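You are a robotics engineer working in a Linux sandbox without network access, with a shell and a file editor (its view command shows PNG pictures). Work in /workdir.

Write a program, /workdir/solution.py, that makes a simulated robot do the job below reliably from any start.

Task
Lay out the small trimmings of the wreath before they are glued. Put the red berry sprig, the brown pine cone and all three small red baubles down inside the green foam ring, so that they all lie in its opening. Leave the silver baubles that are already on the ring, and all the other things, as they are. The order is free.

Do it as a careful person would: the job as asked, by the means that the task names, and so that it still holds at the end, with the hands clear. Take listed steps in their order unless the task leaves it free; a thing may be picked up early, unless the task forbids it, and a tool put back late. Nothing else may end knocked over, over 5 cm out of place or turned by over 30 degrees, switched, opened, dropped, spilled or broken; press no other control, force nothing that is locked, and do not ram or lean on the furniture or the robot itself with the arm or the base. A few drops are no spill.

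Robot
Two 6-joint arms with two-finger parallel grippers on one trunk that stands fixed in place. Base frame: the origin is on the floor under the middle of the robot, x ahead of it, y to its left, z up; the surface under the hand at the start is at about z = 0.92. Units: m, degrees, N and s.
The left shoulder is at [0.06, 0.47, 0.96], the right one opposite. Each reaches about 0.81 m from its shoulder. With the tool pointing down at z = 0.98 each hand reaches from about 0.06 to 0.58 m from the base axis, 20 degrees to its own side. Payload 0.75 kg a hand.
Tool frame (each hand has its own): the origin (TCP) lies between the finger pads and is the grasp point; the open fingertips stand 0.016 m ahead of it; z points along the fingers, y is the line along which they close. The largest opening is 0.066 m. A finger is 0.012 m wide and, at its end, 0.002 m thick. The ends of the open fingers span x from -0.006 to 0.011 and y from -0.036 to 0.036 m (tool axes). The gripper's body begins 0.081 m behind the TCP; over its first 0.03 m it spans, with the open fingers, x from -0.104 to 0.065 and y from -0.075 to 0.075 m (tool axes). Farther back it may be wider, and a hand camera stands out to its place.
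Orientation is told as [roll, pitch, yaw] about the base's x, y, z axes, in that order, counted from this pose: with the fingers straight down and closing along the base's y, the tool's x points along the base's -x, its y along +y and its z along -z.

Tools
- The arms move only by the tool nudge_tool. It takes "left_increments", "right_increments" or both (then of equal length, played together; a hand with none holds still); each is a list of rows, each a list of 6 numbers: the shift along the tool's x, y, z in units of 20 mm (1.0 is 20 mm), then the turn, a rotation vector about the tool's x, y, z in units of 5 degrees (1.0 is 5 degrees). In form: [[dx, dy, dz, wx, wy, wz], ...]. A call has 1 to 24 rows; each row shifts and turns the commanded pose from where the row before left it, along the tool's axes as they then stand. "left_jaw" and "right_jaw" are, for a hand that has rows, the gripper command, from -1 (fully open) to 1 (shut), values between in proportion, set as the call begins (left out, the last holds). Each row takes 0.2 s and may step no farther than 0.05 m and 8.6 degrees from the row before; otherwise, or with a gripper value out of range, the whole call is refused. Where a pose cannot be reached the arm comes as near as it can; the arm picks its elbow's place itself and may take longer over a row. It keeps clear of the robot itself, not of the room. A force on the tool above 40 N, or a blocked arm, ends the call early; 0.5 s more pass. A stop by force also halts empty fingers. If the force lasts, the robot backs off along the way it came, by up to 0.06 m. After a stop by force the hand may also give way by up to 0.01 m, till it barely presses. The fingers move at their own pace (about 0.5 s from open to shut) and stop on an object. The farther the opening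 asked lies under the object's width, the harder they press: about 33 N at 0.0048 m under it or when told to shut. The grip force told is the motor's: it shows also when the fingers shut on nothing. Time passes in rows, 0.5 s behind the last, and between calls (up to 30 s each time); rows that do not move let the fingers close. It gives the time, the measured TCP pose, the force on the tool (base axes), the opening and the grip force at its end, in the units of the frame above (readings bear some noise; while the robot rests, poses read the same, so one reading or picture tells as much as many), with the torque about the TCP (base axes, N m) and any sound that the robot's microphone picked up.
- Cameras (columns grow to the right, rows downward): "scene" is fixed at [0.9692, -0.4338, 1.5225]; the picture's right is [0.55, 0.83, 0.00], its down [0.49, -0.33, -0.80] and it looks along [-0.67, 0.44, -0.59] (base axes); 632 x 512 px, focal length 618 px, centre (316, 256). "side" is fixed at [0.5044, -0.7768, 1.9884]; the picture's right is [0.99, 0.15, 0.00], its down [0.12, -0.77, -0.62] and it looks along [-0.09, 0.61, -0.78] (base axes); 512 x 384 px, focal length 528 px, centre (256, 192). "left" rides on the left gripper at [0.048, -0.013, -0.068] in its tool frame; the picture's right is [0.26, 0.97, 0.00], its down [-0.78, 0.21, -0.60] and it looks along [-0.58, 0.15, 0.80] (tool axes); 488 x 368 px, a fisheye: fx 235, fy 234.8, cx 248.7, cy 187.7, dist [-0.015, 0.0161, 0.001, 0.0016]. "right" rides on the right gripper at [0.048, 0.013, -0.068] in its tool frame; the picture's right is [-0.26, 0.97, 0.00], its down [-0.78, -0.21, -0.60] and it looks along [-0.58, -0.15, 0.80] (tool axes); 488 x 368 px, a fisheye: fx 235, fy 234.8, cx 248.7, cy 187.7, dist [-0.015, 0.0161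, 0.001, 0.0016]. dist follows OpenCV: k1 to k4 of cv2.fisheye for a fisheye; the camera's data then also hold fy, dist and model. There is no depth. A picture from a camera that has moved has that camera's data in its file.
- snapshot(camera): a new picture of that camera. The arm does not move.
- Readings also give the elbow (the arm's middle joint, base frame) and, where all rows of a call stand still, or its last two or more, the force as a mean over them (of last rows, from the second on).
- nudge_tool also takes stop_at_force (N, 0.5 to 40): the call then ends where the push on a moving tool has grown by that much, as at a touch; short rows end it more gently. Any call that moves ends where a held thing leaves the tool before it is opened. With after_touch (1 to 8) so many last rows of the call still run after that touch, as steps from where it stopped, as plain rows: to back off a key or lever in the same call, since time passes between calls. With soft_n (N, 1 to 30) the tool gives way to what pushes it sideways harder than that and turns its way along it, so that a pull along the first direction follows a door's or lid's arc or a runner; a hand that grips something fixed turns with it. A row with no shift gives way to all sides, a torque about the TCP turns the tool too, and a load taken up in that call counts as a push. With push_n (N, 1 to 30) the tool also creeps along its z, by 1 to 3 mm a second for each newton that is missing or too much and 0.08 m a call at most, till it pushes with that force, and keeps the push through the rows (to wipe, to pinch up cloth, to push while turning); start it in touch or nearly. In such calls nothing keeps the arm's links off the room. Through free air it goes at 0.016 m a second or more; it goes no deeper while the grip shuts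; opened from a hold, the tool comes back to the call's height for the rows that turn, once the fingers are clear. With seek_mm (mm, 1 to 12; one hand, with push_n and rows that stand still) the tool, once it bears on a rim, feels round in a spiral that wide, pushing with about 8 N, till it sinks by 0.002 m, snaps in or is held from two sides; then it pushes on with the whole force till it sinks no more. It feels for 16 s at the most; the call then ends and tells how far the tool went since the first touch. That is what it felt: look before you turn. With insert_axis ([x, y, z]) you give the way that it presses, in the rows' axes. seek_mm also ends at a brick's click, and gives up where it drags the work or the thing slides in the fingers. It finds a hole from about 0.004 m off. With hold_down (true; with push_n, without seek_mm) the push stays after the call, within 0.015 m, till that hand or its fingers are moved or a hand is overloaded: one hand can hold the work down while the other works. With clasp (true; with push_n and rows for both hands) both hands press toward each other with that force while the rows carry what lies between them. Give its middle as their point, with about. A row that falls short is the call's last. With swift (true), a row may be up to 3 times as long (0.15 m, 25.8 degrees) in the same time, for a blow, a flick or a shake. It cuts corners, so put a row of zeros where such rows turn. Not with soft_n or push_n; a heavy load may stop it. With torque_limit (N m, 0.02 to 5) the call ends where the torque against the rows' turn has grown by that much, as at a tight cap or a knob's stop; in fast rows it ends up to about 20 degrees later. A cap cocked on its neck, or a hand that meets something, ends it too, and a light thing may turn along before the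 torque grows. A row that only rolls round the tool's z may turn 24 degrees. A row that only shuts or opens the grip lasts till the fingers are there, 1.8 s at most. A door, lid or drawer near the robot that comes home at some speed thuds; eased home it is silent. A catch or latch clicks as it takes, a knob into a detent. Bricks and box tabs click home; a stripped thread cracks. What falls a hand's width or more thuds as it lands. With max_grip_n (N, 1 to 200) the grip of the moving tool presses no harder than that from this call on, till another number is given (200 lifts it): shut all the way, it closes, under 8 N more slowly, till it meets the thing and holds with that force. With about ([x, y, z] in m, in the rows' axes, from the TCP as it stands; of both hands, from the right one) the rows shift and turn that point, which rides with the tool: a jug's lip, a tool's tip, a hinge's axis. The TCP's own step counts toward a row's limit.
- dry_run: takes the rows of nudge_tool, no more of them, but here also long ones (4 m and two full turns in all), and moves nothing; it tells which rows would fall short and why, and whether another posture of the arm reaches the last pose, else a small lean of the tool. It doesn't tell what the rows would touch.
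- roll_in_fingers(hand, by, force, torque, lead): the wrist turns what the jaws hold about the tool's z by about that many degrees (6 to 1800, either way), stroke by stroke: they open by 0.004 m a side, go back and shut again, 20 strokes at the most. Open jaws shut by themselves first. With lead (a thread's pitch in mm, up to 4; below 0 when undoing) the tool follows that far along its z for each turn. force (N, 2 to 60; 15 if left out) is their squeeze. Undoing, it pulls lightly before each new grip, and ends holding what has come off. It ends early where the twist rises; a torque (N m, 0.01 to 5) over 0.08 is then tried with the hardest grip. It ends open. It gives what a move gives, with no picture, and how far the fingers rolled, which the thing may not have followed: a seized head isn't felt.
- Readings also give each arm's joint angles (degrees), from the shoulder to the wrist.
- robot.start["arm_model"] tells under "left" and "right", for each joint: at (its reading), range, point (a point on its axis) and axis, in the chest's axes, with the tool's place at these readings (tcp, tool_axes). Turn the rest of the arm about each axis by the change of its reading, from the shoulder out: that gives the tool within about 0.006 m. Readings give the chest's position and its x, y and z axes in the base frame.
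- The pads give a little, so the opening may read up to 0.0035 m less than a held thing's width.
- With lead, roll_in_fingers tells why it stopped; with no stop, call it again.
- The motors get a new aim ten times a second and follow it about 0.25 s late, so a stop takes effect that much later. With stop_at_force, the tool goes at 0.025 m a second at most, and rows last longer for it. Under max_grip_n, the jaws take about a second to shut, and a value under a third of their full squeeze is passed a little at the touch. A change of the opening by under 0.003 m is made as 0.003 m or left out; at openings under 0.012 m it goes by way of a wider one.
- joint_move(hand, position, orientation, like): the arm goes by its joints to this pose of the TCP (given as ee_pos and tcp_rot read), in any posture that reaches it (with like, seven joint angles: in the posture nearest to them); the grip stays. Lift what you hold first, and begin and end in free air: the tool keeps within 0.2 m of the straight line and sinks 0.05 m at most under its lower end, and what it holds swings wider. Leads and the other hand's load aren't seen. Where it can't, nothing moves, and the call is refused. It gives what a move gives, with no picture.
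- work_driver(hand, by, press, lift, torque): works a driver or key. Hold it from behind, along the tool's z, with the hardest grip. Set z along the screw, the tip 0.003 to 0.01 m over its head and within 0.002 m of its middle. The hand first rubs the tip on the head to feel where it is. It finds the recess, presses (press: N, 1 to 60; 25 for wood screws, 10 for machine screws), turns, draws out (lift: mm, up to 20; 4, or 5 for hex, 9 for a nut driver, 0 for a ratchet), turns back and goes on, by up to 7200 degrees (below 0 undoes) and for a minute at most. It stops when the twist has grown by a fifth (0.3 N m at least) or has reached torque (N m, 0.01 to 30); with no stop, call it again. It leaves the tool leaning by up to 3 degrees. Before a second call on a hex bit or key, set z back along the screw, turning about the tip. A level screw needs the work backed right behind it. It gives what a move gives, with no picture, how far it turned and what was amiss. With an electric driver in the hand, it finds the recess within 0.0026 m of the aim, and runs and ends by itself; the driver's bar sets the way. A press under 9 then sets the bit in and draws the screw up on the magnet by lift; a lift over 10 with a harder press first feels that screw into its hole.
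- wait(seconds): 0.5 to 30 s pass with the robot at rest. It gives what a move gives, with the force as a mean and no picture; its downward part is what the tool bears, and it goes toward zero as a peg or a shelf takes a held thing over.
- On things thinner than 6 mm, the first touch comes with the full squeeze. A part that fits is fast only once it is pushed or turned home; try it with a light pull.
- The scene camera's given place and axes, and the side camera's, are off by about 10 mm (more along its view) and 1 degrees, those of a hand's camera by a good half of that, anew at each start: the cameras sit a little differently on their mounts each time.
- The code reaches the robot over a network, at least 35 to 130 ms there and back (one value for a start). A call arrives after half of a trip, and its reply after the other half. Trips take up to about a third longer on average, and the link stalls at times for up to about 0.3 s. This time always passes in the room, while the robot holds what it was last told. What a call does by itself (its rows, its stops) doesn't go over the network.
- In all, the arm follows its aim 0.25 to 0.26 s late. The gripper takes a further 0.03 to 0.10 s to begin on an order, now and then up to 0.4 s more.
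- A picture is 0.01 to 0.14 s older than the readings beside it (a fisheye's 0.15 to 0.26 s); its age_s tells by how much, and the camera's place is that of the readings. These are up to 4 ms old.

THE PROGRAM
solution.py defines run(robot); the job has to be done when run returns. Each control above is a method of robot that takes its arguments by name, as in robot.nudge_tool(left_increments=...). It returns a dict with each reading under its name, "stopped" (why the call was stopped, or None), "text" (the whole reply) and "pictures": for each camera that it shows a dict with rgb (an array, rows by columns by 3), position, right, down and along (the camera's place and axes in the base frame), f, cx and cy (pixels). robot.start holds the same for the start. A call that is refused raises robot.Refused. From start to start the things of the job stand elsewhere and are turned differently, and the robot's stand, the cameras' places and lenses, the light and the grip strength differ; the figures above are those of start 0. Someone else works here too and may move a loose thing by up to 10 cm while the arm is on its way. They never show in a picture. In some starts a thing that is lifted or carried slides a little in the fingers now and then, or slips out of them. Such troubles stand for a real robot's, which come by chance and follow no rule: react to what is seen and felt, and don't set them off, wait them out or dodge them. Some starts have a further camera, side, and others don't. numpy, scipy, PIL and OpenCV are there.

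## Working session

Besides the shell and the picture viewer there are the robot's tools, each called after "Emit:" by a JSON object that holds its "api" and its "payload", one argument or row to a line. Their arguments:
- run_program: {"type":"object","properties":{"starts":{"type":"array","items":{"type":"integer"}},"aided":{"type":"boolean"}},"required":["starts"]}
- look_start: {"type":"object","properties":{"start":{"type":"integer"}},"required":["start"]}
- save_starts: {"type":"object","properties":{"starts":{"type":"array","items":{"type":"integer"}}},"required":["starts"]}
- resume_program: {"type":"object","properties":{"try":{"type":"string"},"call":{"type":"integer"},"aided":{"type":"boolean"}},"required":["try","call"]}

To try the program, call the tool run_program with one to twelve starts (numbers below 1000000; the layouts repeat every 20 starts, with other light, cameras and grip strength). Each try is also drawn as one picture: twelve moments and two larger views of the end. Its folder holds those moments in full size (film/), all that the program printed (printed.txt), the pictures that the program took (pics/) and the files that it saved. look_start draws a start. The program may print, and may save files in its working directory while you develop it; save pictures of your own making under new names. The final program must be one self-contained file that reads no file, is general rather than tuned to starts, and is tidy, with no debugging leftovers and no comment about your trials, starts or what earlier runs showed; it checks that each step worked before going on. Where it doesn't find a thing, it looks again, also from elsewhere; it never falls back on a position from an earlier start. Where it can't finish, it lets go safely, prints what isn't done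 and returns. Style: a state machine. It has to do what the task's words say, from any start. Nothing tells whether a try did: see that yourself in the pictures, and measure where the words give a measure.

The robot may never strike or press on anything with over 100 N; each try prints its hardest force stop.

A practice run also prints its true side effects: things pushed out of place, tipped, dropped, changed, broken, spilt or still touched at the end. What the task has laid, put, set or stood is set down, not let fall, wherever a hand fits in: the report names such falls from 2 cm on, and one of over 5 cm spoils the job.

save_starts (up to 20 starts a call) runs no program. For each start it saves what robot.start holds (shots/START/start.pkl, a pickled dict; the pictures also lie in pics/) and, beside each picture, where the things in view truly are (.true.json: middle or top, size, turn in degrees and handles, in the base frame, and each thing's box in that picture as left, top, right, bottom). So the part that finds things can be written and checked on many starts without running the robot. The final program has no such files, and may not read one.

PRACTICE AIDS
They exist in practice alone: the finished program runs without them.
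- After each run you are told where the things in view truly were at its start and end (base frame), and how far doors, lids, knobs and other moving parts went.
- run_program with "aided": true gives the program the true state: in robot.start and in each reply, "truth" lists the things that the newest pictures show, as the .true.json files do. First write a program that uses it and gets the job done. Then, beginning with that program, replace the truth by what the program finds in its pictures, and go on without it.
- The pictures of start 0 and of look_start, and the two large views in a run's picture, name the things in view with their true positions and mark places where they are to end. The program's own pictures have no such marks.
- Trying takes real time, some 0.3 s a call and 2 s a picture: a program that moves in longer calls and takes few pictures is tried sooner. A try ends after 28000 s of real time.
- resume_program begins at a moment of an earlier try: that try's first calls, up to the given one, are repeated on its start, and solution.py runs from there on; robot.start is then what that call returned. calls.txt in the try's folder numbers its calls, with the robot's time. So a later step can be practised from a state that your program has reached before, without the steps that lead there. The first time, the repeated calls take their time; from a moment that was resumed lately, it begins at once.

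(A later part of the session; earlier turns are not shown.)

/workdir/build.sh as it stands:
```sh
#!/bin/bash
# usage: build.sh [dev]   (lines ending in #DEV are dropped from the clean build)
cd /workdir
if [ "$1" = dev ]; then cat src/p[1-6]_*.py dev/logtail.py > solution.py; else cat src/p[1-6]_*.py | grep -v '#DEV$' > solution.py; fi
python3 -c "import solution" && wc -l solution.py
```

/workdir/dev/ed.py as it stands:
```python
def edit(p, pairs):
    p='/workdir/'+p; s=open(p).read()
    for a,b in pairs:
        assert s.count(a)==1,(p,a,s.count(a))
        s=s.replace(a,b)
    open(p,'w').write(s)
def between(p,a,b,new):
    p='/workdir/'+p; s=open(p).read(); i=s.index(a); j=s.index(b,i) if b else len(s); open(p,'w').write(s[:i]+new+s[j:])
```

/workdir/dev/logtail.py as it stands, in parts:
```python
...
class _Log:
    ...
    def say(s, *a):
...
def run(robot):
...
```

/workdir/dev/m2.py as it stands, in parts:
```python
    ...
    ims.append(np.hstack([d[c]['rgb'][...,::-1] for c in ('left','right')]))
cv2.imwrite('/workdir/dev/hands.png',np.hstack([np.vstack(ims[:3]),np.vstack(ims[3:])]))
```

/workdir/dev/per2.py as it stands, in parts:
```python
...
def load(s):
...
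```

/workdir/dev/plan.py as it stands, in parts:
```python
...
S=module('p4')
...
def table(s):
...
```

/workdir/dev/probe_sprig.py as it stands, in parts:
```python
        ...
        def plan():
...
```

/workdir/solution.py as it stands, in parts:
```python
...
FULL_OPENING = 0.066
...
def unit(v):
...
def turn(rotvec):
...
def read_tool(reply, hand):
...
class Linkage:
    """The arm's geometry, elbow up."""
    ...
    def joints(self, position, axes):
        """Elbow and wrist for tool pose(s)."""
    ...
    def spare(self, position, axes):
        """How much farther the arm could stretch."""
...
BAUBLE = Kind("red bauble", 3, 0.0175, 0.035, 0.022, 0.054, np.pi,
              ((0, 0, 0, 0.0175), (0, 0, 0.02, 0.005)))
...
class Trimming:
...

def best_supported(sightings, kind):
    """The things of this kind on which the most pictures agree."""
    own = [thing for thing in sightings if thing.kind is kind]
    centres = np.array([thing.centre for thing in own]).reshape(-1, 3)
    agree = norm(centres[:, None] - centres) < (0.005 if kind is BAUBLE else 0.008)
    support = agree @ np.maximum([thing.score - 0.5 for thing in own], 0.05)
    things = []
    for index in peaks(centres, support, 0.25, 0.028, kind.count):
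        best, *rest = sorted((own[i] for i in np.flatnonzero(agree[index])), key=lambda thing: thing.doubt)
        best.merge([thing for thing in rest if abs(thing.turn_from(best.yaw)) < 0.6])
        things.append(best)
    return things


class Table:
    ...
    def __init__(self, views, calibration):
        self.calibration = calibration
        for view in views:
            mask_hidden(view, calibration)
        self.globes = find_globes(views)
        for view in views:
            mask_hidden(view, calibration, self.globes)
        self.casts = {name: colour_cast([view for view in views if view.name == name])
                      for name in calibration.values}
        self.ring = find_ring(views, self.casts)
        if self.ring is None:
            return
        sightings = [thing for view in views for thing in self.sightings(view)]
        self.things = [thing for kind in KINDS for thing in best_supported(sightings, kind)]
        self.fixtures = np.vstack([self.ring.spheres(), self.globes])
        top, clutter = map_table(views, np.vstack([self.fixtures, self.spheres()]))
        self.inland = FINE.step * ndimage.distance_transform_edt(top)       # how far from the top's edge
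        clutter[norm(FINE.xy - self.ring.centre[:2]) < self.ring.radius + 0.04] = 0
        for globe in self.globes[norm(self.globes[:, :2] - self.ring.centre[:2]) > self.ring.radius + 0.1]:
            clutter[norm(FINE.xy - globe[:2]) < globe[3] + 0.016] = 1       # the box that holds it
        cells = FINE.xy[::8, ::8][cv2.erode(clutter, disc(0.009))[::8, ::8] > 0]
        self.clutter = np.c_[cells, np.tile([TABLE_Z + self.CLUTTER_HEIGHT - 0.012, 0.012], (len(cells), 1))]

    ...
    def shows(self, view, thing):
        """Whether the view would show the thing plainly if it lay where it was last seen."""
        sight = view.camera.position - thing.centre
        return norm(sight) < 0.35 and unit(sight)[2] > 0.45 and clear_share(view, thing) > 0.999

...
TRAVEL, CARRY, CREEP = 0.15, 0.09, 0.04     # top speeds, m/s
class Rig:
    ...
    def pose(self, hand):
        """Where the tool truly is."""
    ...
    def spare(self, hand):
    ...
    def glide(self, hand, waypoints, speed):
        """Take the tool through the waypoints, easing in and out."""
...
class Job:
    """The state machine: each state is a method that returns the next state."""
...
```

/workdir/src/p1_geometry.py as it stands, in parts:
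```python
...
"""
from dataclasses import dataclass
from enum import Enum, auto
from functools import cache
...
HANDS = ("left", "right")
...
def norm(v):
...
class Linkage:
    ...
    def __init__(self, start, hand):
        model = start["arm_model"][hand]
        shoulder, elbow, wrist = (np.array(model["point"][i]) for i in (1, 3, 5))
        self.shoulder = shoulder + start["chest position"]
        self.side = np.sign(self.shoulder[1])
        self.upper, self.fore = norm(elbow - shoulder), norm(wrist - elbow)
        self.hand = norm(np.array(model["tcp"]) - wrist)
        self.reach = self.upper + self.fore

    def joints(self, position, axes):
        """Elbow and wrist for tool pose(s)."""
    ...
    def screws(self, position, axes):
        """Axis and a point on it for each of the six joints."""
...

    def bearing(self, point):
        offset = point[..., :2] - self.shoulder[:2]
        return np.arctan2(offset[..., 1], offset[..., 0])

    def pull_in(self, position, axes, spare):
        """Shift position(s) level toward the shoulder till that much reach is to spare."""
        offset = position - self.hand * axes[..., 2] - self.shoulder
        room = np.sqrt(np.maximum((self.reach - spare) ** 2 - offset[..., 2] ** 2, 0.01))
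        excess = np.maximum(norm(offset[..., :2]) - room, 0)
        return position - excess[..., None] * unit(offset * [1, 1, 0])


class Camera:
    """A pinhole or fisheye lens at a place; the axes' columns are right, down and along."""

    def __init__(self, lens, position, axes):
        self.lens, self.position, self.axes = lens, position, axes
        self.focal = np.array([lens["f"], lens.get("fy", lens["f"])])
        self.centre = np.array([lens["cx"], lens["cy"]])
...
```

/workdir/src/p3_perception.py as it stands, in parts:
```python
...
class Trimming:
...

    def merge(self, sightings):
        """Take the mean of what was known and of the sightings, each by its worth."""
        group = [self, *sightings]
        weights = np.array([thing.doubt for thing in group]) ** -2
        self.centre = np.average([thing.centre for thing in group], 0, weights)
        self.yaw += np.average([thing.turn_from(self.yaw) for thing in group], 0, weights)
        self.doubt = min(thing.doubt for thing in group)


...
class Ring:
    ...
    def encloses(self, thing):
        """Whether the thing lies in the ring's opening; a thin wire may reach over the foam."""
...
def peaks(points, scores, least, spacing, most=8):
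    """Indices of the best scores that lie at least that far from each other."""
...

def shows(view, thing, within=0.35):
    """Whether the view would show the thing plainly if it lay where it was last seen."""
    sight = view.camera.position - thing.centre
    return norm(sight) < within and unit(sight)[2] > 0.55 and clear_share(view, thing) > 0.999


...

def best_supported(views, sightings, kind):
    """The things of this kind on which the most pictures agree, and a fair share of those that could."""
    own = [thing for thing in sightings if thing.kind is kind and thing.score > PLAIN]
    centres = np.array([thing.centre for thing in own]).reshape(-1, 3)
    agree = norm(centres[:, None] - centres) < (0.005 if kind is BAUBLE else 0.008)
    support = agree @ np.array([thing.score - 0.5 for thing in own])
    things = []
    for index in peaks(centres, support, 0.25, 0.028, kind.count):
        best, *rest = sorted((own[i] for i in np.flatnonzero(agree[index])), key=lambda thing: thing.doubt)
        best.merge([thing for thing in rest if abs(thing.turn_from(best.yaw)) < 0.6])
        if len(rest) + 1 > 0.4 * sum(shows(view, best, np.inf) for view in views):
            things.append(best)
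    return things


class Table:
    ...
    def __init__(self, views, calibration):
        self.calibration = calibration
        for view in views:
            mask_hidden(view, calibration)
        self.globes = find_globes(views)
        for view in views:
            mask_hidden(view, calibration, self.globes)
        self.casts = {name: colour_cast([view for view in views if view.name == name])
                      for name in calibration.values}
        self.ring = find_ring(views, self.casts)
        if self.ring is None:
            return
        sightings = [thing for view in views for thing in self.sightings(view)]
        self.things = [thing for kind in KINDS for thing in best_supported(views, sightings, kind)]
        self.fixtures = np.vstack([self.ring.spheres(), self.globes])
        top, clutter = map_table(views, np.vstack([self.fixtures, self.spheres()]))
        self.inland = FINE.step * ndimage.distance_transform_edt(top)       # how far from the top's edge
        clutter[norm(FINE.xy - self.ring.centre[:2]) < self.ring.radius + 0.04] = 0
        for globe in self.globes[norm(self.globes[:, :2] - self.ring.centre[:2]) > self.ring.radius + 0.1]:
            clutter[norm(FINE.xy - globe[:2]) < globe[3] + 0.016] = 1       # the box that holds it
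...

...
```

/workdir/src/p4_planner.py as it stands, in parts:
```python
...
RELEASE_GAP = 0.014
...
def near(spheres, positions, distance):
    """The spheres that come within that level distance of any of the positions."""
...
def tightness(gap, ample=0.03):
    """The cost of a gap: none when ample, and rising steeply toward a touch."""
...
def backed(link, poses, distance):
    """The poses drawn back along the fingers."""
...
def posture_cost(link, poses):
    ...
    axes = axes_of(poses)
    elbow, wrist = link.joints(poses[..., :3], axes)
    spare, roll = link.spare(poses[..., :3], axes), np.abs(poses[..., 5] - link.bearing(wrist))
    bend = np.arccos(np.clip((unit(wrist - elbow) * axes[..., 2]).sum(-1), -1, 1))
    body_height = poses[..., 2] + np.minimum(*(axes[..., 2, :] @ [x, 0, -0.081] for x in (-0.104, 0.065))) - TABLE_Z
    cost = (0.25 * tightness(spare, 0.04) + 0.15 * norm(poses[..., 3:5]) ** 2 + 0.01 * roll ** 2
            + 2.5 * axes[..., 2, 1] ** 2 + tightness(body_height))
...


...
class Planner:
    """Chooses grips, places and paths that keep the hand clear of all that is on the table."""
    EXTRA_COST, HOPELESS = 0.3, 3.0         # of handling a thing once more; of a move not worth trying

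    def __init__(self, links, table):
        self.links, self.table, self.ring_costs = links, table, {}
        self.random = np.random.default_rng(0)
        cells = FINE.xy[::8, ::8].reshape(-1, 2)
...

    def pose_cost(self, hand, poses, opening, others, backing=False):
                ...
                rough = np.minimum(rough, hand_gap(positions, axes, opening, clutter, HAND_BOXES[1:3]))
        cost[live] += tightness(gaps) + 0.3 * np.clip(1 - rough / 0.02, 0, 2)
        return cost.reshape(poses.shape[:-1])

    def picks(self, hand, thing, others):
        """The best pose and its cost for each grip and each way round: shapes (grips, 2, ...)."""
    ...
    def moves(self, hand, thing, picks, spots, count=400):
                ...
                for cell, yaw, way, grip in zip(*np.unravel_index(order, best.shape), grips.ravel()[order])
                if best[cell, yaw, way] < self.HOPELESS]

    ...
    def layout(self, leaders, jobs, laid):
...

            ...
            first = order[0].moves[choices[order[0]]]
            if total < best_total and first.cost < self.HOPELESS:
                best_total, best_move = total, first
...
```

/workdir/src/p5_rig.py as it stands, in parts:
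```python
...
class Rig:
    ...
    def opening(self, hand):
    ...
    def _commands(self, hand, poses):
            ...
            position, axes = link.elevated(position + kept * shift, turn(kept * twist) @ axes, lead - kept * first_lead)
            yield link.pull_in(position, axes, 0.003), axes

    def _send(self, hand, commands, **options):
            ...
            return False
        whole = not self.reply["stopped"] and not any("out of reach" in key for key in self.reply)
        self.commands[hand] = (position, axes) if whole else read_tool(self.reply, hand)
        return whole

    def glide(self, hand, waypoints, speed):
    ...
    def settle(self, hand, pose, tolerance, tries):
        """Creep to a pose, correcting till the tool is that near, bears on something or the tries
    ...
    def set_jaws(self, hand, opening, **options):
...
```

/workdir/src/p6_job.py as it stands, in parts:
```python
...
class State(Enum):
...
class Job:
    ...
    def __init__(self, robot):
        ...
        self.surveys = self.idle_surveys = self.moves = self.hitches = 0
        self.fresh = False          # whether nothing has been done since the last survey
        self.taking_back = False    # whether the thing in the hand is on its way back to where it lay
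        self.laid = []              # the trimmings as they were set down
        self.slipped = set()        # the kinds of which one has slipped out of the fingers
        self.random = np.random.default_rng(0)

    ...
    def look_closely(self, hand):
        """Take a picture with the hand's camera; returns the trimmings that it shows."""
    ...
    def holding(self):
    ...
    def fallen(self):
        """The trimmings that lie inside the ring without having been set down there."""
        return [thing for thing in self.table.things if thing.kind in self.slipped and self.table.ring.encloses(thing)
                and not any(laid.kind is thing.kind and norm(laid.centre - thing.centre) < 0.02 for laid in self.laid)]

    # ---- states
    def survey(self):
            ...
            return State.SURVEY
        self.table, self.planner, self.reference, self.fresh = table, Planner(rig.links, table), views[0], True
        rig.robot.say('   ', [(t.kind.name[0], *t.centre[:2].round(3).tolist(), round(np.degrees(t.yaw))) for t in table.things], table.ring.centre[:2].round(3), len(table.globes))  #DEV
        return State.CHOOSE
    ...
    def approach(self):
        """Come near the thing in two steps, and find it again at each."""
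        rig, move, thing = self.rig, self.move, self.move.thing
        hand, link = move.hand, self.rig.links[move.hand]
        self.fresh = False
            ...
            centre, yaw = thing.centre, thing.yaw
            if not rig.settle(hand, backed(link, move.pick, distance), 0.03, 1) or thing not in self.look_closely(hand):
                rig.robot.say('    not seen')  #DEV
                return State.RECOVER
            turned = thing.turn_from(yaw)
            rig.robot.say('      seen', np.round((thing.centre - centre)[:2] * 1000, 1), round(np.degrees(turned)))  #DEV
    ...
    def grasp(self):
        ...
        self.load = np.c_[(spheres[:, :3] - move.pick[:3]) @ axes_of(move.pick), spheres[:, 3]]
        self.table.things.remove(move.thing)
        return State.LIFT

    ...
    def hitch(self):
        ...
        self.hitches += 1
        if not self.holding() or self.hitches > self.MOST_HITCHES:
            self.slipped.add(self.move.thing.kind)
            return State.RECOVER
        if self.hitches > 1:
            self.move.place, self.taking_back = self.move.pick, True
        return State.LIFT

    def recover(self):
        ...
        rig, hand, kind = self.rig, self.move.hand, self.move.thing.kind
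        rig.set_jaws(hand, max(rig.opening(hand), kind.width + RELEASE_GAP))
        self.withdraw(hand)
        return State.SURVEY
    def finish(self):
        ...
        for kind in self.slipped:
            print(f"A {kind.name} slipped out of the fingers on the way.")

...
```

```bash
cd /workdir && cat > /tmp/a.py <<'E'
import pickle,numpy as np,sys
sys.path.insert(0,'.')
import solution as S
log=pickle.load(open('runs/011_start14/log.pkl','rb'))
st=log[0][2]
print(log[1][2]['text'][880:])
p,R=S.read_tool(st,'left')
link=S.Linkage(st,'left')
for i,(n,k,r,_) in enumerate(log[:60]):
    if i and k and 'left_increments' in k:
        for j,row in enumerate(k['left_increments']):
            p=p+R@np.array(row[:3])*.02; R=R@S.turn(np.radians(np.array(row[3:])*5))
            if i==1:
                e,w=link.joints(p,R); print(j,p.round(4),'spare %.4f'%link.spare(p,R),'bend %.1f'%np.degrees(np.arccos(S.unit(w-e)@R[:,2])))
        q,Q=S.read_tool(r,'left')
        print(i,n,'pure-sum lag',((p-q)*1000).round(1),np.degrees(S.Rotation.from_matrix(R@Q.T).as_rotvec()).round(1), r['left_joint angles'])
E
python3 /tmp/a.py
```

```text
.0, 0.0], [0.0, 0.0, 1.0]]
0 [0.2792 0.0763 1.1527] spare 0.0088 bend 121.0
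1 [0.2748 0.0842 1.1667] spare 0.0089 bend 121.7
2 [0.2709 0.0912 1.1752] spare 0.0089 bend 122.8
3 [0.266  0.1001 1.1855] spare 0.0089 bend 124.2
4 [0.2603 0.1102 1.1966] spare 0.0089 bend 125.8
5 [0.2543 0.121  1.2078] spare 0.0089 bend 127.4
6 [0.2484 0.1316 1.2183] spare 0.0089 bend 128.9
7 [0.243  0.1414 1.2274] spare 0.0089 bend 130.3
8 [0.2385 0.1495 1.2345] spare 0.0089 bend 131.4
9 [0.2355 0.1549 1.2393] spare 0.0088 bend 132.2
10 [0.2344 0.1568 1.2411] spare 0.0088 bend 132.5
11 [0.2344 0.1568 1.2411] spare 0.0088 bend 132.5
12 [0.2344 0.1568 1.2411] spare 0.0088 bend 132.5
1 nudge_tool:SURVEY pure-sum lag [-22.   40.2  41.6] [-0.3 -0.1  0. ] [61.0, 20.5, 0.0, 32.8, -0.2, 125.8, 60.9]
2 nudge_tool:SURVEY pure-sum lag [-19.8  32.8  36.9] [1.3 0.3 0.1] [19.7, -33.4, 0.0, 96.7, 1.7, 113.9, 20.3]
6 nudge_tool:SURVEY pure-sum lag [-18.2  32.3  32.1] [ 1.2  0.  -0.3] [26.4, 15.4, 0.0, 52.5, 1.5, 105.4, -0.5]
8 nudge_tool:SURVEY pure-sum lag [-16.7  32.2  32.4] [ 0.8 -0.4 -0.1] [26.0, 20.5, 0.0, 49.0, 0.4, 97.0, -64.7]
10 nudge_tool:SURVEY pure-sum lag [-17.6  33.5  33.2] [ 0.8 -0.2  0.2] [24.7, 20.5, 0.0, 50.5, -0.2, 89.1, -14.8]
11 nudge_tool:SURVEY pure-sum lag [-17.8  33.3  34.6] [ 0.9 -0.3  0.1] [23.1, 20.5, 0.0, 52.4, -0.3, 81.1, 35.7]
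13 nudge_tool:SURVEY pure-sum lag [-20.7  35.3  44.3] [-0.4 -1.2 -0.4] [43.1, 12.1, 0.0, 54.7, 0.5, 84.1, 0.1]
15 nudge_tool:SURVEY pure-sum lag [-18.4  32.7  36.3] [1.2 0.2 0.1] [19.8, -33.5, 0.0, 96.5, 1.7, 114.2, 20.5]
```

```bash
cd /workdir/dev && cat > /tmp/e.py <<'E'
import sys; sys.path.insert(0,'/workdir/dev')
from ed import *
edit('src/p1_geometry.py',[
("""        self.reach = self.upper + self.fore
""","""        self.reach = self.upper + self.fore
        self.most_bend = np.radians(model["range"][5][1] - 4)
"""),
("""    def bearing(self, point):""",'''    def bend(self, position, axes):
        """The wrist's angle between forearm and tool."""
        elbow, wrist = self.joints(position, axes)
        return np.arccos(np.clip((unit(wrist - elbow) * axes[..., 2]).sum(-1), -1, 1))

    def bearing(self, point):'''),
("""        return position - excess[..., None] * unit(offset * [1, 1, 0])
""",'''        return position - excess[..., None] * unit(offset * [1, 1, 0])

    def within_limits(self, position, axes):
        """The pose, eased so that neither the elbow nor the wrist is at its end."""
        position = self.pull_in(position, axes, 0.003)
        axis, wrist = self.screws(position, axes)[4]
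        rotation = turn(min(self.most_bend - self.bend(position, axes), 0) * axis)
        return wrist + rotation @ (position - wrist), rotation @ axes
'''),
])
edit('src/p3_perception.py',[
('''def best_supported(views, sightings, kind):
    """The things of this kind on which the most pictures agree, and a fair share of those that could."""''',
'''def best_supported(sightings, kind):
    """The things of this kind on which the most pictures agree."""'''),
("peaks(centres, support, 0.25, 0.028, kind.count)","peaks(centres, support, 0.6, 0.028, kind.count)"),
("""        if len(rest) + 1 > 0.4 * sum(shows(view, best, np.inf) for view in views):
            things.append(best)
""","""        things.append(best)
"""),
("best_supported(views, sightings, kind)]","best_supported(sightings, kind)]"),
("def shows(view, thing, within=0.35):","def shows(view, thing):"),
("norm(sight) < within and","norm(sight) < 0.35 and"),
("""    def merge(self, sightings):""",'''    def among(self, things, distance):
        """Whether one of the things is of its kind and lies that near."""
        return any(thing.kind is self.kind and norm(thing.centre - self.centre) < distance for thing in things)

    def merge(self, sightings):'''),
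])
edit('src/p4_planner.py',[
("""    elbow, wrist = link.joints(poses[..., :3], axes)
    spare, roll = link.spare(poses[..., :3], axes), np.abs(poses[..., 5] - link.bearing(wrist))
    bend = np.arccos(np.clip((unit(wrist - elbow) * axes[..., 2]).sum(-1), -1, 1))
""","""    spare, bend = link.spare(poses[..., :3], axes), link.bend(poses[..., :3], axes)
    roll = np.abs(poses[..., 5] - link.bearing(poses[..., :3] - link.hand * axes[..., 2]))
"""),
("""    def __init__(self, links, table):
        self.links, self.table, self.ring_costs = links, table, {}
""","""    def __init__(self, links, table, failures):
        self.links, self.table, self.failures, self.ring_costs = links, table, failures, {}
"""),
("""        cost[live] += tightness(gaps) + 0.3 * np.clip(1 - rough / 0.02, 0, 2)
""","""        cost[live] += tightness(gaps) + 0.3 * np.clip(1 - rough / 0.02, 0, 2)
        for failed in self.failures[hand]:
            cost += 0.2 * np.exp(-norm((flat - failed) / [0.025, 0.025, 0.025, 0.3, 0.3, 0.6]) ** 2)
"""),
])
edit('src/p5_rig.py',[
("            yield link.pull_in(position, axes, 0.003), axes\n","            yield link.within_limits(position, axes)\n"),
("""        whole = not self.reply["stopped"] and not any("out of reach" in key for key in self.reply)
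        self.commands[hand] = (position, axes) if whole else read_tool(self.reply, hand)
        return whole
""",'''        short = any("out of reach" in key for key in self.reply)
        whole = not (short or self.reply["stopped"])
        self.commands[hand] = (position, axes) if whole else read_tool(self.reply, hand)
        if short and not self.reply["stopped"]:
            self._command_present_pose(hand)
        return whole

    def _command_present_pose(self, hand):
        """Make the command known again after the arm has fallen short of it."""
        position, orientation, angles = (self.reply[hand + key] for key in ("_ee_pos", "_tcp_rot", "_joint angles"))
        with suppress(self.robot.Refused):
            self.reply = self.robot.joint_move(hand=hand, position=position, orientation=orientation, like=angles)
'''),
])
edit('src/p1_geometry.py',[("from dataclasses import dataclass\n","from contextlib import suppress\nfrom dataclasses import dataclass, replace\n")])
edit('src/p6_job.py',[
("""        self.slipped = set()        # the kinds of which one has slipped out of the fingers
""","""        self.missed = []            # trimmings where a close look didn't find them
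        self.slipped = set()        # the kinds of which one has slipped out of the fingers
        self.failures = {hand: [] for hand in HANDS}        # poses at which a step has failed
"""),
("""        return [thing for thing in self.table.things if thing.kind in self.slipped and self.table.ring.encloses(thing)
                and not any(laid.kind is thing.kind and norm(laid.centre - thing.centre) < 0.02 for laid in self.laid)]
""","""        return [thing for thing in self.table.things
                if thing.kind in self.slipped and self.table.ring.encloses(thing) and not thing.among(self.laid, 0.02)]
"""),
("""        self.table, self.planner, self.reference, self.fresh = table, Planner(rig.links, table), views[0], True
""","""        self.table, self.reference, self.fresh = table, views[0], True
        self.planner = Planner(rig.links, table, self.failures)
"""),
('''        """Come near the thing in two steps, and find it again at each."""''',
'''        """Come near the thing in two steps, and find it again at each.

        Where a close look misses it, it is taken only once a survey has found it there again."""'''),
("""        self.fresh = False
        if not self.park""","""        self.fresh, confirmed = False, thing.among(self.missed, 0.005)
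        if not self.park"""),
("""            if not rig.settle(hand, backed(link, move.pick, distance), 0.03, 1) or thing not in self.look_closely(hand):
                rig.robot.say('    not seen')  #DEV
                return State.RECOVER
""","""            if not rig.settle(hand, backed(link, move.pick, distance), 0.03, 1):
                return State.RECOVER
            if thing not in self.look_closely(hand) and not confirmed:
                rig.robot.say('    not seen')  #DEV
                self.missed.append(replace(thing))
                return State.RECOVER
"""),
("        self.table.things.remove(move.thing)\n","        self.table.things = [thing for thing in self.table.things if thing is not move.thing]\n"),
("""        if not self.holding() or self.hitches > self.MOST_HITCHES:
            self.slipped.add(self.move.thing.kind)
            return State.RECOVER
        if self.hitches > 1:
            self.move.place, self.taking_back = self.move.pick, True
""","""        if not self.holding() or self.hitches > self.MOST_HITCHES:
            self.slipped.add(self.move.thing.kind)
            return State.RECOVER
        if self.hitches > 1 and not self.taking_back:
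            self.failures[self.move.hand].append(self.move.place)
            self.move.place, self.taking_back = self.move.pick, True
"""),
("""        rig.set_jaws(hand, max(rig.opening(hand), kind.width + RELEASE_GAP))
""","""        self.failures[hand].append(self.move.pick)
        rig.set_jaws(hand, max(rig.opening(hand), kind.width + RELEASE_GAP))
"""),
("""A {kind.name} slipped out of the fingers on the way.""","""A {kind.name} left the fingers on the way."""),
])
E
python3 /tmp/e.py && cd .. && ./build.sh dev && grep -n "Planner(" dev/*.py | head; tail -5 runs/009_start5/calls.txt; cat runs/009_start5/printed.txt | tail; ls runs/009_start5
```

```text
1710 solution.py
dev/plan.py:26:    st=load(s); links={h:S.Linkage(st,h) for h in S.HANDS}; t=table(s); P=S.Planner(links,t); out=[]; t0=time.time()
dev/retable.py:27:        t=S.Table(SV[i],cal); P=S.Planner(links,t); im=ortho(SV[i][0])
223 540.7 s nudge_tool
224 540.9 s snapshot
225 544.5 s nudge_tool
226 544.7 s snapshot
227 566.6 s nudge_tool
Done: all five trimmings lie inside the ring.
calls.txt
debug.txt
film
film.png
log.pkl
pics
printed.txt
solution.py
```

```bash
cd /workdir && cat > /tmp/a.py <<'E'
import pickle,numpy as np,sys,glob
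# did any thing move while no hand was near it?
for d in sorted(glob.glob('runs/00[9]_*')+glob.glob('runs/01*')):
    try: log=pickle.load(open(d+'/log.pkl','rb'))
    except Exception as e: print(d,e); continue
    last={}; ev=[]
    for i,(n,k,r,_) in enumerate(log):
        t=r.get('truth')
        if not t: continue
        if i==0 and d.endswith('011_start5'): print(t if isinstance(t,dict) else t[:2])
        break
E
python3 /tmp/a.py | cut -c1-900
```

```text
[{'name': 'berry pick', 'centre': [0.387, 0.441, 0.932], 'size': [0.13, 0.039, 0.024], 'yaw': -179.0, 'tilt': 0, 'foot_top_z': [0.92, 0.944]}, {'name': 'foam wreath ring', 'centre': [0.447, 0.158, 0.936], 'size': [0.354, 0.354, 0.045], 'yaw': 90.0, 'tilt': 0, 'foot_top_z': [0.913, 0.959]}]
```

```bash
cd /workdir && cat > dev/moved.py <<'E'
import pickle,numpy as np,sys,glob
# things whose true place changes; with the state at which it was first seen changed
for d in sys.argv[1:]:
    log=pickle.load(open(d+'/log.pkl','rb')); known={}; ev=[]
    for i,(n,k,r,_) in enumerate(log):
        for t in r.get('truth') or []:
            c=np.array(t['centre']); L=known.setdefault(t['name'],[])
            if all(np.linalg.norm(c-o)>.012 for o in L):
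                if L and i>3 and 'silver' not in t['name'] and 'hook' not in t['name']:
                    dd=min(np.linalg.norm(c-o) for o in L)
                    ev.append('%d:%s:%s:%.0fcm'%(i,n.split(':')[-1][:4],t['name'][-10:],dd*100))
                L.append(c)
    print(d[5:],' '.join(e for e in ev if 'SURV' in e or 'APPR' in e or 'GRAS' in e))
E
python3 dev/moved.py runs/009_* runs/01*
```

```text
009_start0 10:SURV:att bauble:42cm 15:SURV:iny bauble:4cm 18:SURV:att bauble:22cm
009_start12 15:SURV:iny bauble:4cm 18:SURV:att bauble:22cm 57:SURV:att bauble:8cm 143:APPR:ter bauble:8cm
009_start13 15:SURV:iny bauble:4cm 17:SURV:att bauble:16cm 174:GRAS:ter bauble:21cm
009_start5 5:SURV:glue stick:4cm 5:SURV:glue stick:3cm 15:SURV:iny bauble:4cm 18:SURV:att bauble:20cm
009_start7 15:SURV:iny bauble:4cm 18:SURV:att bauble:15cm 62:SURV:att bauble:42cm 82:GRAS:ter bauble:29cm 248:SURV:glue stick:84cm 276:APPR:ter bauble:8cm 328:SURV:att bauble:5cm
009_start8 5:SURV:glue stick:3cm 15:SURV:iny bauble:4cm 17:SURV:att bauble:21cm 22:SURV:att bauble:27cm
010_start7 
011_start14 6:SURV:glue stick:3cm 8:SURV:att bauble:42cm 11:SURV:ter bauble:8cm 16:SURV:iny bauble:4cm 19:SURV:att bauble:20cm 215:GRAS:berry pick:2cm
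011_start17 5:SURV:att bauble:27cm 5:SURV:glue stick:4cm 5:SURV:glue stick:3cm 7:SURV:att bauble:42cm 15:SURV:iny bauble:4cm 18:SURV:att bauble:18cm 27:APPR:ter bauble:29cm 27:APPR:att bauble:21cm 82:GRAS:ter bauble:8cm
011_start18 15:SURV:iny bauble:4cm 19:SURV:att bauble:18cm 175:SURV:ter bauble:21cm
011_start5 5:SURV:glue stick:4cm 5:SURV:glue stick:3cm 15:SURV:iny bauble:4cm 18:SURV:att bauble:20cm 217:SURV:ter bauble:21cm 220:SURV:att bauble:14cm
011_start6 15:SURV:iny bauble:4cm 17:SURV:att bauble:23cm 127:SURV:ter bauble:21cm 236:APPR:att bauble:21cm 240:GRAS:ter bauble:8cm
011_start7 15:SURV:iny bauble:4cm 18:SURV:att bauble:15cm 121:APPR:att bauble:14cm 125:GRAS:ter bauble:13cm 142:APPR:ter bauble:8cm
```

```bash
cd /workdir && python3 dev/sm.py 009_start5; grep -n "^    \[\|placed\|STOP\|^    [lr]" runs/009_start5/debug.txt | cut -c1-220
```

```text
start5 SUR@0 rrrpb | Lr 32,-6>45,24 t26/0 c0.12 w33 h112 | Rr 47,-20>28,-9 t11/180 c0.02 w33 h53 | Lr 28,-9>53,16 t19/0 c0.06 w33 h137 STOP(slip) REC@223 SUR@230 rrrpb | Rp 35,-19>29,-7 t19/180 c0.14 w37 h52 placedT(-12,-7,25)n5 | Lp 28,-8>51,11 t19/0 c0.05 seen(2,-1,13) w33 h101 placedT(35,2,-42)n5 | Lr 38,37>38,22 t0/0 c0.02 w31 h65 | Lb 40,44>44,17 t11/180 c0.04 w25 h77 SUR@497 rrrpb
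2:    [('r', 0.469, -0.201, 0), ('r', 0.321, -0.062, 0), ('r', 0.381, 0.372, 0), ('p', 0.351, -0.194, -46), ('b', 0.398, 0.435, 180)] [0.447 0.154] 6
4:    left red bauble [ 0.321 -0.062] -> [0.45 0.24] grip [26.  0.] cost 0.12
24:      placed True [ 1. -2.] 0 5
26:    right red bauble [ 0.469 -0.201] -> [ 0.276 -0.09 ] grip [ 11. 180.] cost 0.02
46:      placed True [ 1. -0.] 0 5
48:    left red bauble [ 0.277 -0.09 ] -> [0.534 0.156] grip [19.  0.] cost 0.06
61:   STOP 223.0 stopped in row 12 (left hand): the held thing left the tool; the commanded pose is now the measured one
66:    [('r', 0.381, 0.371, 0), ('r', 0.451, 0.238, 0), ('r', 0.426, 0.071, 0), ('p', 0.351, -0.194, -48), ('b', 0.398, 0.435, -180)] [0.448 0.155] 6
68:    right pine cone [ 0.351 -0.194] -> [ 0.294 -0.072] grip [ 19. 180.] cost 0.14
89:      placed True [-12.  -7.] 25 5
91:    left pine cone [ 0.282 -0.079] -> [0.51  0.108] grip [19.  0.] cost 0.05
115:      placed True [35.  2.] -42 5
117:    left red bauble [0.381 0.371] -> [0.378 0.216] grip [0. 0.] cost 0.02
137:      placed True [-1.  2.] 0 5
139:    left berry sprig [0.398 0.435] -> [0.438 0.168] grip [ 11. 180.] cost 0.04
160:      placed True [ 2. -0.] 0 5
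163:    [('r', 0.451, 0.238, 0), ('r', 0.377, 0.218, 0), ('r', 0.426, 0.072, 0), ('p', 0.539, 0.114, 73), ('b', 0.439, 0.168, 175)] [0.448 0.155] 6
```

```bash
cd /workdir && cat > dev/probe_relay.py <<'E'

def _probe(robot):
    import pickle
    L = pickle.load(open('/workdir/runs/009_start5/log.pkl', 'rb'))
    now = robot.start; robot.start = L[0][2]
    job = Job(robot); rig = job.rig; rig.reply = now
    for h in HANDS:
        a = rig.pose(h); rig._command_present_pose(h)
        print(h, 'resync moved', ((rig.pose(h) - a) * 1000).round(1), rig.reply['time_s'], rig.reply['stopped'])
        rig.commands[h] = read_tool(now, h)
        rig.set_jaws(h, FULL_OPENING); print('  after still rows', ((rig.pose(h) - a) * 1000).round(1))
        for dz in (-.06, .06):
            g = rig.pose(h) + np.r_[.02, 0, dz, 0, 0, 0]; rig.glide(h, g, CARRY)
            print('  lag', ((rig.commands[h][0] - read_tool(rig.reply, h)[0]) * 1000).round(1))
    job.slipped = {BAUBLE}
    job.laid = [Trimming(BAUBLE, np.array([x, y, .9375])) for x, y in ((.451, .238), (.377, .218))]
    job.run()
_run = _probe
E
cat src/p[1-6]_*.py dev/logtail.py dev/probe_relay.py > solution.py
```

```text
(no output)
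```

Emit:
{"api": "resume_program", "payload": {
  "try": "009_start5",
  "call": 227
}}

```text
start 5: the program ran to its end; ended at 1456 s after 280 calls; force stops 0; side effects: none; picture: runs/012_start5/film.png
truly, at the start (base frame, m): berry pick middle [0.387, 0.441, 0.932], turned -179.0 degrees; foam wreath ring middle [0.447, 0.158, 0.936], turned 90.0 degrees; wired pine cone middle [0.342, -0.182, 0.942], turned 134.0 degrees; small matt bauble middle [0.32, -0.06, 0.941], turned 90.0 degrees; small matt bauble middle [0.377, 0.376, 0.941], turned -125.0 degrees; small matt bauble middle [0.471, -0.198, 0.941], turned -171.0 degrees; large glitter bauble middle [0.391, -0.518, 0.978], turned -41.0 degrees; large shiny bauble middle [0.391, -0.41, 0.978], turned -155.0 degrees; large matt bauble middle [0.358, 0.079, 0.982], turned -6.0 degrees; large matt bauble middle [0.391, -0.301, 0.978], turned 90.0 degrees; divided bauble box middle [0.445, -0.41, 0.945], turned 90.0 degrees; medium glitter bauble middle [0.5, -0.519, 0.97], turned -57.0 degrees; medium shiny gold bauble middle [0.5, -0.41, 0.97], turned -172.0 degrees; large matt bauble middle [0.546, 0.277, 0.995], turned 51.0 degrees; medium matt bauble middle [0.5, -0.302, 0.97], turned 74.0 degrees; hot glue stick middle [0.598, -0.478, 0.923], turned 4.0 degrees
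truly, at the end (base frame, m): berry pick middle [0.432, 0.173, 0.932], turned 180.0 degrees; foam wreath ring middle [0.437, 0.16, 0.936], turned 88.0 degrees; wired pine cone middle [0.541, 0.129, 0.941], turned 77.0 degrees; small matt bauble middle [0.449, 0.242, 0.941], turned 135.0 degrees; small matt bauble middle [0.461, 0.125, 0.941], turned -154.0 degrees; small matt bauble middle [0.388, 0.235, 0.94], turned -31.0 degrees; large shiny bauble middle [0.391, -0.41, 0.978], turned -155.0 degrees; large matt bauble middle [0.391, -0.301, 0.978], turned 90.0 degrees; large glitter bauble middle [0.391, -0.518, 0.978], turned -41.0 degrees; divided bauble box middle [0.445, -0.41, 0.945], turned 90.0 degrees; medium shiny gold bauble middle [0.5, -0.41, 0.97], turned -172.0 degrees; medium matt bauble middle [0.5, -0.302, 0.97], turned 74.0 degrees; medium glitter bauble middle [0.5, -0.519, 0.97], turned -57.0 degrees; large matt bauble middle [0.541, 0.276, 0.995], turned 48.0 degrees; large matt bauble middle [0.345, 0.084, 0.982], turned -8.0 degrees; hot glue stick middle [0.529, 0.424, 0.923], turned -92.0 degrees
truly, parts that move: bauble hook turns from -118 (shut) to 118 (open) degrees: 65.2 at the start, 65.2 to 118 on the way, 118 at the end; bauble hook turns from -118 (shut) to 118 (open) degrees: 118 at the start, 118 to 118 on the way, 118 at the end; bauble hook turns from -118 (shut) to 118 (open) degrees: 118 at the start, 118 to 118 on the way, 118 at the end; bauble hook turns from -118 (shut) to 118 (open) degrees: 118 at the start, 118 to 118 on the way, 118 at the end
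left resync moved [ 0.   0.   0.  -0.   0.   1.7] 567.5 None
  after still rows [ 0.   0.  -0.2 -0.   1.7  0. ]
  lag [-1.8  1.2  1.8]
  lag [1.6 0.5 3.4]
right resync moved [ 0.1 -0.3 -0.2  0.   0.   0. ] 574.7 None
  after still rows [ 0.1 -0.3 -0.4 -1.7 -0.   0. ]
  lag [ 0.8 -0.7  2.8]
  lag [ 2.3 -0.7  3.6]
Done: all five trimmings lie inside the ring.
A red bauble left the fingers on the way.
```

```bash
cd /workdir; cat runs/012_start5/debug.txt | cut -c1-200; tail -55 runs/012_start5/calls.txt | tr '\n' ';'
```

```text
581 SURVEY
    [('r', 0.45, 0.237, 0), ('r', 0.376, 0.217, 0), ('r', 0.425, 0.071, 0), ('p', 0.54, 0.112, 74), ('b', 0.439, 0.167, 179)] [0.447 0.154] 7
623 CHOOSE
623 SURVEY
    [('r', 0.45, 0.237, 0), ('r', 0.425, 0.071, 0), ('r', 0.377, 0.217, 0), ('p', 0.54, 0.111, 70), ('b', 0.44, 0.166, 176)] [0.448 0.155] 6
701 CHOOSE
701 SURVEY
    [('r', 0.425, 0.071, 0), ('r', 0.377, 0.217, 0), ('r', 0.45, 0.237, 0), ('p', 0.541, 0.111, 70), ('b', 0.439, 0.167, 177)] [0.447 0.155] 6
779 CHOOSE
779 SURVEY
    [('r', 0.376, 0.217, 0), ('r', 0.45, 0.236, 0), ('r', 0.425, 0.071, 0), ('p', 0.54, 0.111, 68), ('b', 0.439, 0.167, 179)] [0.447 0.154] 6
856 CHOOSE
856 SURVEY
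    [('r', 0.451, 0.237, 0), ('r', 0.377, 0.217, 0), ('r', 0.425, 0.071, 0), ('p', 0.541, 0.112, 76), ('b', 0.44, 0.167, 176)] [0.447 0.154] 6
930 CHOOSE
    left red bauble [0.377 0.217] -> [0.462 0.12 ] grip [19. 15.] cost 0.23
930 APPROACH
      seen [-1.4  0.7] 0
      try    err   2.6  -0.7   1.2 lag   0  -1   1 lead  0.3 F  8 z   8 s 99 w 66.1 0N 
      seen [-0.2 -0.2] 0
974 GRASP
      try    err  -1.1  -0.5  -1.8 lag   2   1   1 lead  0.1 F  6 z   6 s 99 w 52.9 0N 
      try    err   0.5   0.6  -2.3 lag   1   0   2 lead  0.1 F  8 z   7 s 99 w 52.9 0N 
      try    err  -1.2   1.0  -2.4 lag   2  -1   3 lead  0.1 F  6 z   4 s 99 w 52.9 0N 
      try    err  -0.7  -0.8  -2.1 lag   3  -0   9 lead  1.0 F  1 z  -1 s 99 w 52.9 0N 
      try    err  -0.3   0.2  -1.8 lag   4  -0  17 lead  1.9 F  9 z  -6 s 99 w 52.9 0N 
      shut   err  -0.1   0.0   0.1 lag   3  -0  15 lead  1.7 F  8 z   0 s 99 w 33.7 11N 
988 LIFT
      lift   err   0.5  -0.3  -1.4 lag   2   0  18 lead  2.0 F 10 z -10 s 99 w 33.7 11N 
990 CARRY
      path z [36. 36. 36. 36. 44. 47. 53. 53. 48. 45. 37.] len 0.13
      carry  err  -0.1   0.7  -8.2 lag   2  -1   7 lead  0.2 F 26 z  -5 s 39 w 33.7 11N 
994 SET_DOWN
      try    err  -0.1   0.3  -5.3 lag   1  -1  26 lead  2.2 F  6 z  -6 s 39 w 33.7 11N 
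      try    err   1.4  -0.2   4.2 lag  -0  -0  21 lead  2.6 F 22 z   3 s 44 w 33.7 11N 
      try    err   0.6  -0.5  -0.9 lag  -1   0  22 lead  2.8 F 26 z   3 s 46 w 33.7 11N 
      try    err  -1.9  -0.4  -1.2 lag   1   0  20 lead  2.1 F 26 z   6 s 52 w 33.7 11N 
      try    err  -1.8  -0.4  -1.1 lag   3   1  12 lead  0.8 F 11 z   5 s 52 w 33.7 11N 
      try    err  -0.4  -0.1  -1.0 lag   3   1   5 lead  0.0 F 20 z  -2 s 50 w 33.7 12N 
1004 RELEASE
      open   err   0.2   0.1  -2.4 lag   3   1   6 lead  0.5 F 24 z  -4 s 49 w 47.7 0N 
      placed True [-1.  0.] 0 5
1015 CHOOSE
1015 SURVEY
    [('r', 0.45, 0.236, 0), ('r', 0.461, 0.12, 0), ('r', 0.425, 0.071, 0), ('p', 0.54, 0.112, 66), ('b', 0.439, 0.167, 179)] [0.447 0.154] 6
1065 CHOOSE
1065 SURVEY
    [('r', 0.462, 0.119, 0), ('r', 0.425, 0.071, 0), ('r', 0.45, 0.236, 0), ('p', 0.54, 0.113, 71), ('b', 0.439, 0.166, 174)] [0.448 0.153] 6
1142 CHOOSE
1142 SURVEY
    [('r', 0.461, 0.12, 0), ('r', 0.45, 0.236, 0), ('r', 0.425, 0.071, 0), ('p', 0.54, 0.111, 71), ('b', 0.439, 0.166, 180)] [0.447 0.153] 6
1218 CHOOSE
1218 SURVEY
    [('r', 0.461, 0.121, 0), ('r', 0.45, 0.236, 0), ('r', 0.425, 0.071, 0), ('p', 0.54, 0.111, 69), ('b', 0.439, 0.166, 180)] [0.447 0.154] 5
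1293 CHOOSE
    left red bauble [0.425 0.071] -> [0.39  0.228] grip [ 11. -60.] cost 3.00
1293 APPROACH
      seen [ 0.7 -1.5] 0
      try    err   0.4   1.3  -3.4 lag  -1  -2   3 lead  0.7 F  8 z   2 s 28 w 65.7 0N 
      seen [ 0.1 -0.5] 0
1342 GRASP
      try    err  -1.0  -1.1  -0.9 lag  -1   1  19 lead  2.5 F 24 z   6 s 32 w 55.6 0N 
      try    err   1.5   1.7  -2.1 lag  -2  -1  20 lead  2.8 F 25 z   3 s 41 w 55.6 0N 
      try    err  -1.2   1.1  -3.0 lag  -1  -2  20 lead  2.1 F 25 z   4 s 46 w 55.6 0N 
      try    err  -1.5   0.8  -2.5 lag   1  -3  14 lead  0.9 F 10 z  -4 s 46 w 55.6 0N 
      try    err  -0.7  -2.2   1.0 lag   1  -1   5 lead  0.4 F 26 z  -5 s 42 w 55.6 0N 
      shut   err  -0.6  -2.0   0.7 lag   1  -1   5 lead  0.6 F 10 z  -0 s 41 w 41.2 11N 
1356 LIFT
      lift   err   0.1  -0.4  -6.4 lag   1  -1   6 lead -0.0 F 28 z  -7 s 30 w 41.2 11N 
1358 CARRY
      path z [124. 124. 110.  97.  84.  72.  59.  47.  37.  37.  37.] len 0.17
      carry  err  -0.5   1.2   2.3 lag  -0   1  14 lead  2.1 F 17 z   2 s 99 w 37.1 11N 
1368 SET_DOWN
      try    err  -1.0   1.0  -1.1 lag   1  -1  -0 lead -0.1 F  7 z   6 s 99 w 37.1 11N 
      try    err  -0.7  -0.4   0.0 lag   2  -0  -0 lead -0.2 F  7 z   6 s 99 w 37.1 11N 
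1372 RELEASE
      open   err  -0.9  -0.4  -0.8 lag   2  -0   0 lead -0.1 F  5 z   5 s 99 w 51.1 0N 
      placed True [-2. -1.] 0 5
1382 CHOOSE
1382 SURVEY
    [('r', 0.461, 0.12, 0), ('r', 0.45, 0.237, 0), ('r', 0.388, 0.228, 0), ('p', 0.539, 0.111, 70), ('b', 0.439, 0.166, 178)] [0.437 0.155] 5
1429 CHOOSE
453 1282.2 s nudge_tool;454 1282.3 s snapshot;455 1285.8 s nudge_tool;456 1289.3 s nudge_tool;457 1289.4 s snapshot;458 1293.1 s nudge_tool;459 1293.3 s snapshot;460 1326.7 s nudge_tool;461 1332.2 s nudge_tool;462 1337.7 s nudge_tool;463 1337.8 s snapshot;464 1338.2 s snapshot;465 1342.3 s nudge_tool;466 1342.4 s snapshot;467 1344.8 s nudge_tool;468 1346.4 s nudge_tool;469 1348.5 s nudge_tool;470 1350.1 s nudge_tool;471 1351.8 s nudge_tool;472 1353.4 s nudge_tool;473 1355.7 s nudge_tool;474 1357.6 s nudge_tool;475 1357.7 s snapshot;476 1363.2 s nudge_tool;477 1368.5 s nudge_tool;478 1370.5 s nudge_tool;479 1372.2 s nudge_tool;480 1374.5 s nudge_tool;481 1376.9 s nudge_tool;482 1379.2 s nudge_tool;483 1381.5 s nudge_tool;484 1381.6 s snapshot;485 1386.5 s nudge_tool;486 1386.7 s snapshot;487 1386.8 s snapshot;488 1389.8 s nudge_tool;489 1389.9 s snapshot;490 1394.2 s nudge_tool;491 1394.4 s snapshot;492 1397.9 s nudge_tool;493 1401.3 s nudge_tool;494 1401.5 s snapshot;495 1405.8 s nudge_tool;496 1406.0 s snapshot;497 1409.7 s nudge_tool;498 1413.8 s nudge_tool;499 1413.9 s snapshot;500 1418.0 s nudge_tool;501 1418.1 s snapshot;502 1421.8 s nudge_tool;503 1425.5 s nudge_tool;504 1425.6 s snapshot;505 1429.3 s nudge_tool;506 1429.5 s snapshot;507 1455.4 s nudge_tool;
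```

```bash
cd /workdir && cat > /tmp/e.py <<'E'
import sys; sys.path.insert(0,'/workdir/dev')
from ed import *
edit('src/p4_planner.py',[
("""    EXTRA_COST, HOPELESS = 0.3, 3.0         # of handling a thing once more; of a move not worth trying

    def __init__(self, links, table, failures):
        self.links, self.table, self.failures, self.ring_costs = links, table, failures, {}
""","""    EXTRA_COST = 0.3        # of handling a thing once more

    def __init__(self, links, table, failures, most_cost):
        self.links, self.table, self.failures, self.most_cost = links, table, failures, most_cost
        self.ring_costs = {}
"""),
("if best[cell, yaw, way] < self.HOPELESS]","if best[cell, yaw, way] < self.most_cost]"),
("first.cost < self.HOPELESS","first.cost < self.most_cost"),
])
edit('src/p6_job.py',[
("        self.planner = Planner(rig.links, table, self.failures)\n","        self.planner = Planner(rig.links, table, self.failures, min(2.0 + self.idle_surveys, 6.0))\n"),
])
edit('dev/plan.py',[("S.Planner(links,t)","S.Planner(links,t,{h:[] for h in S.HANDS},3.0)")])
edit('dev/retable.py',[("S.Planner(links,t)","S.Planner(links,t,{h:[] for h in S.HANDS},3.0)")])
E
python3 /tmp/e.py && ./build.sh dev
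```

```text
1711 solution.py
```

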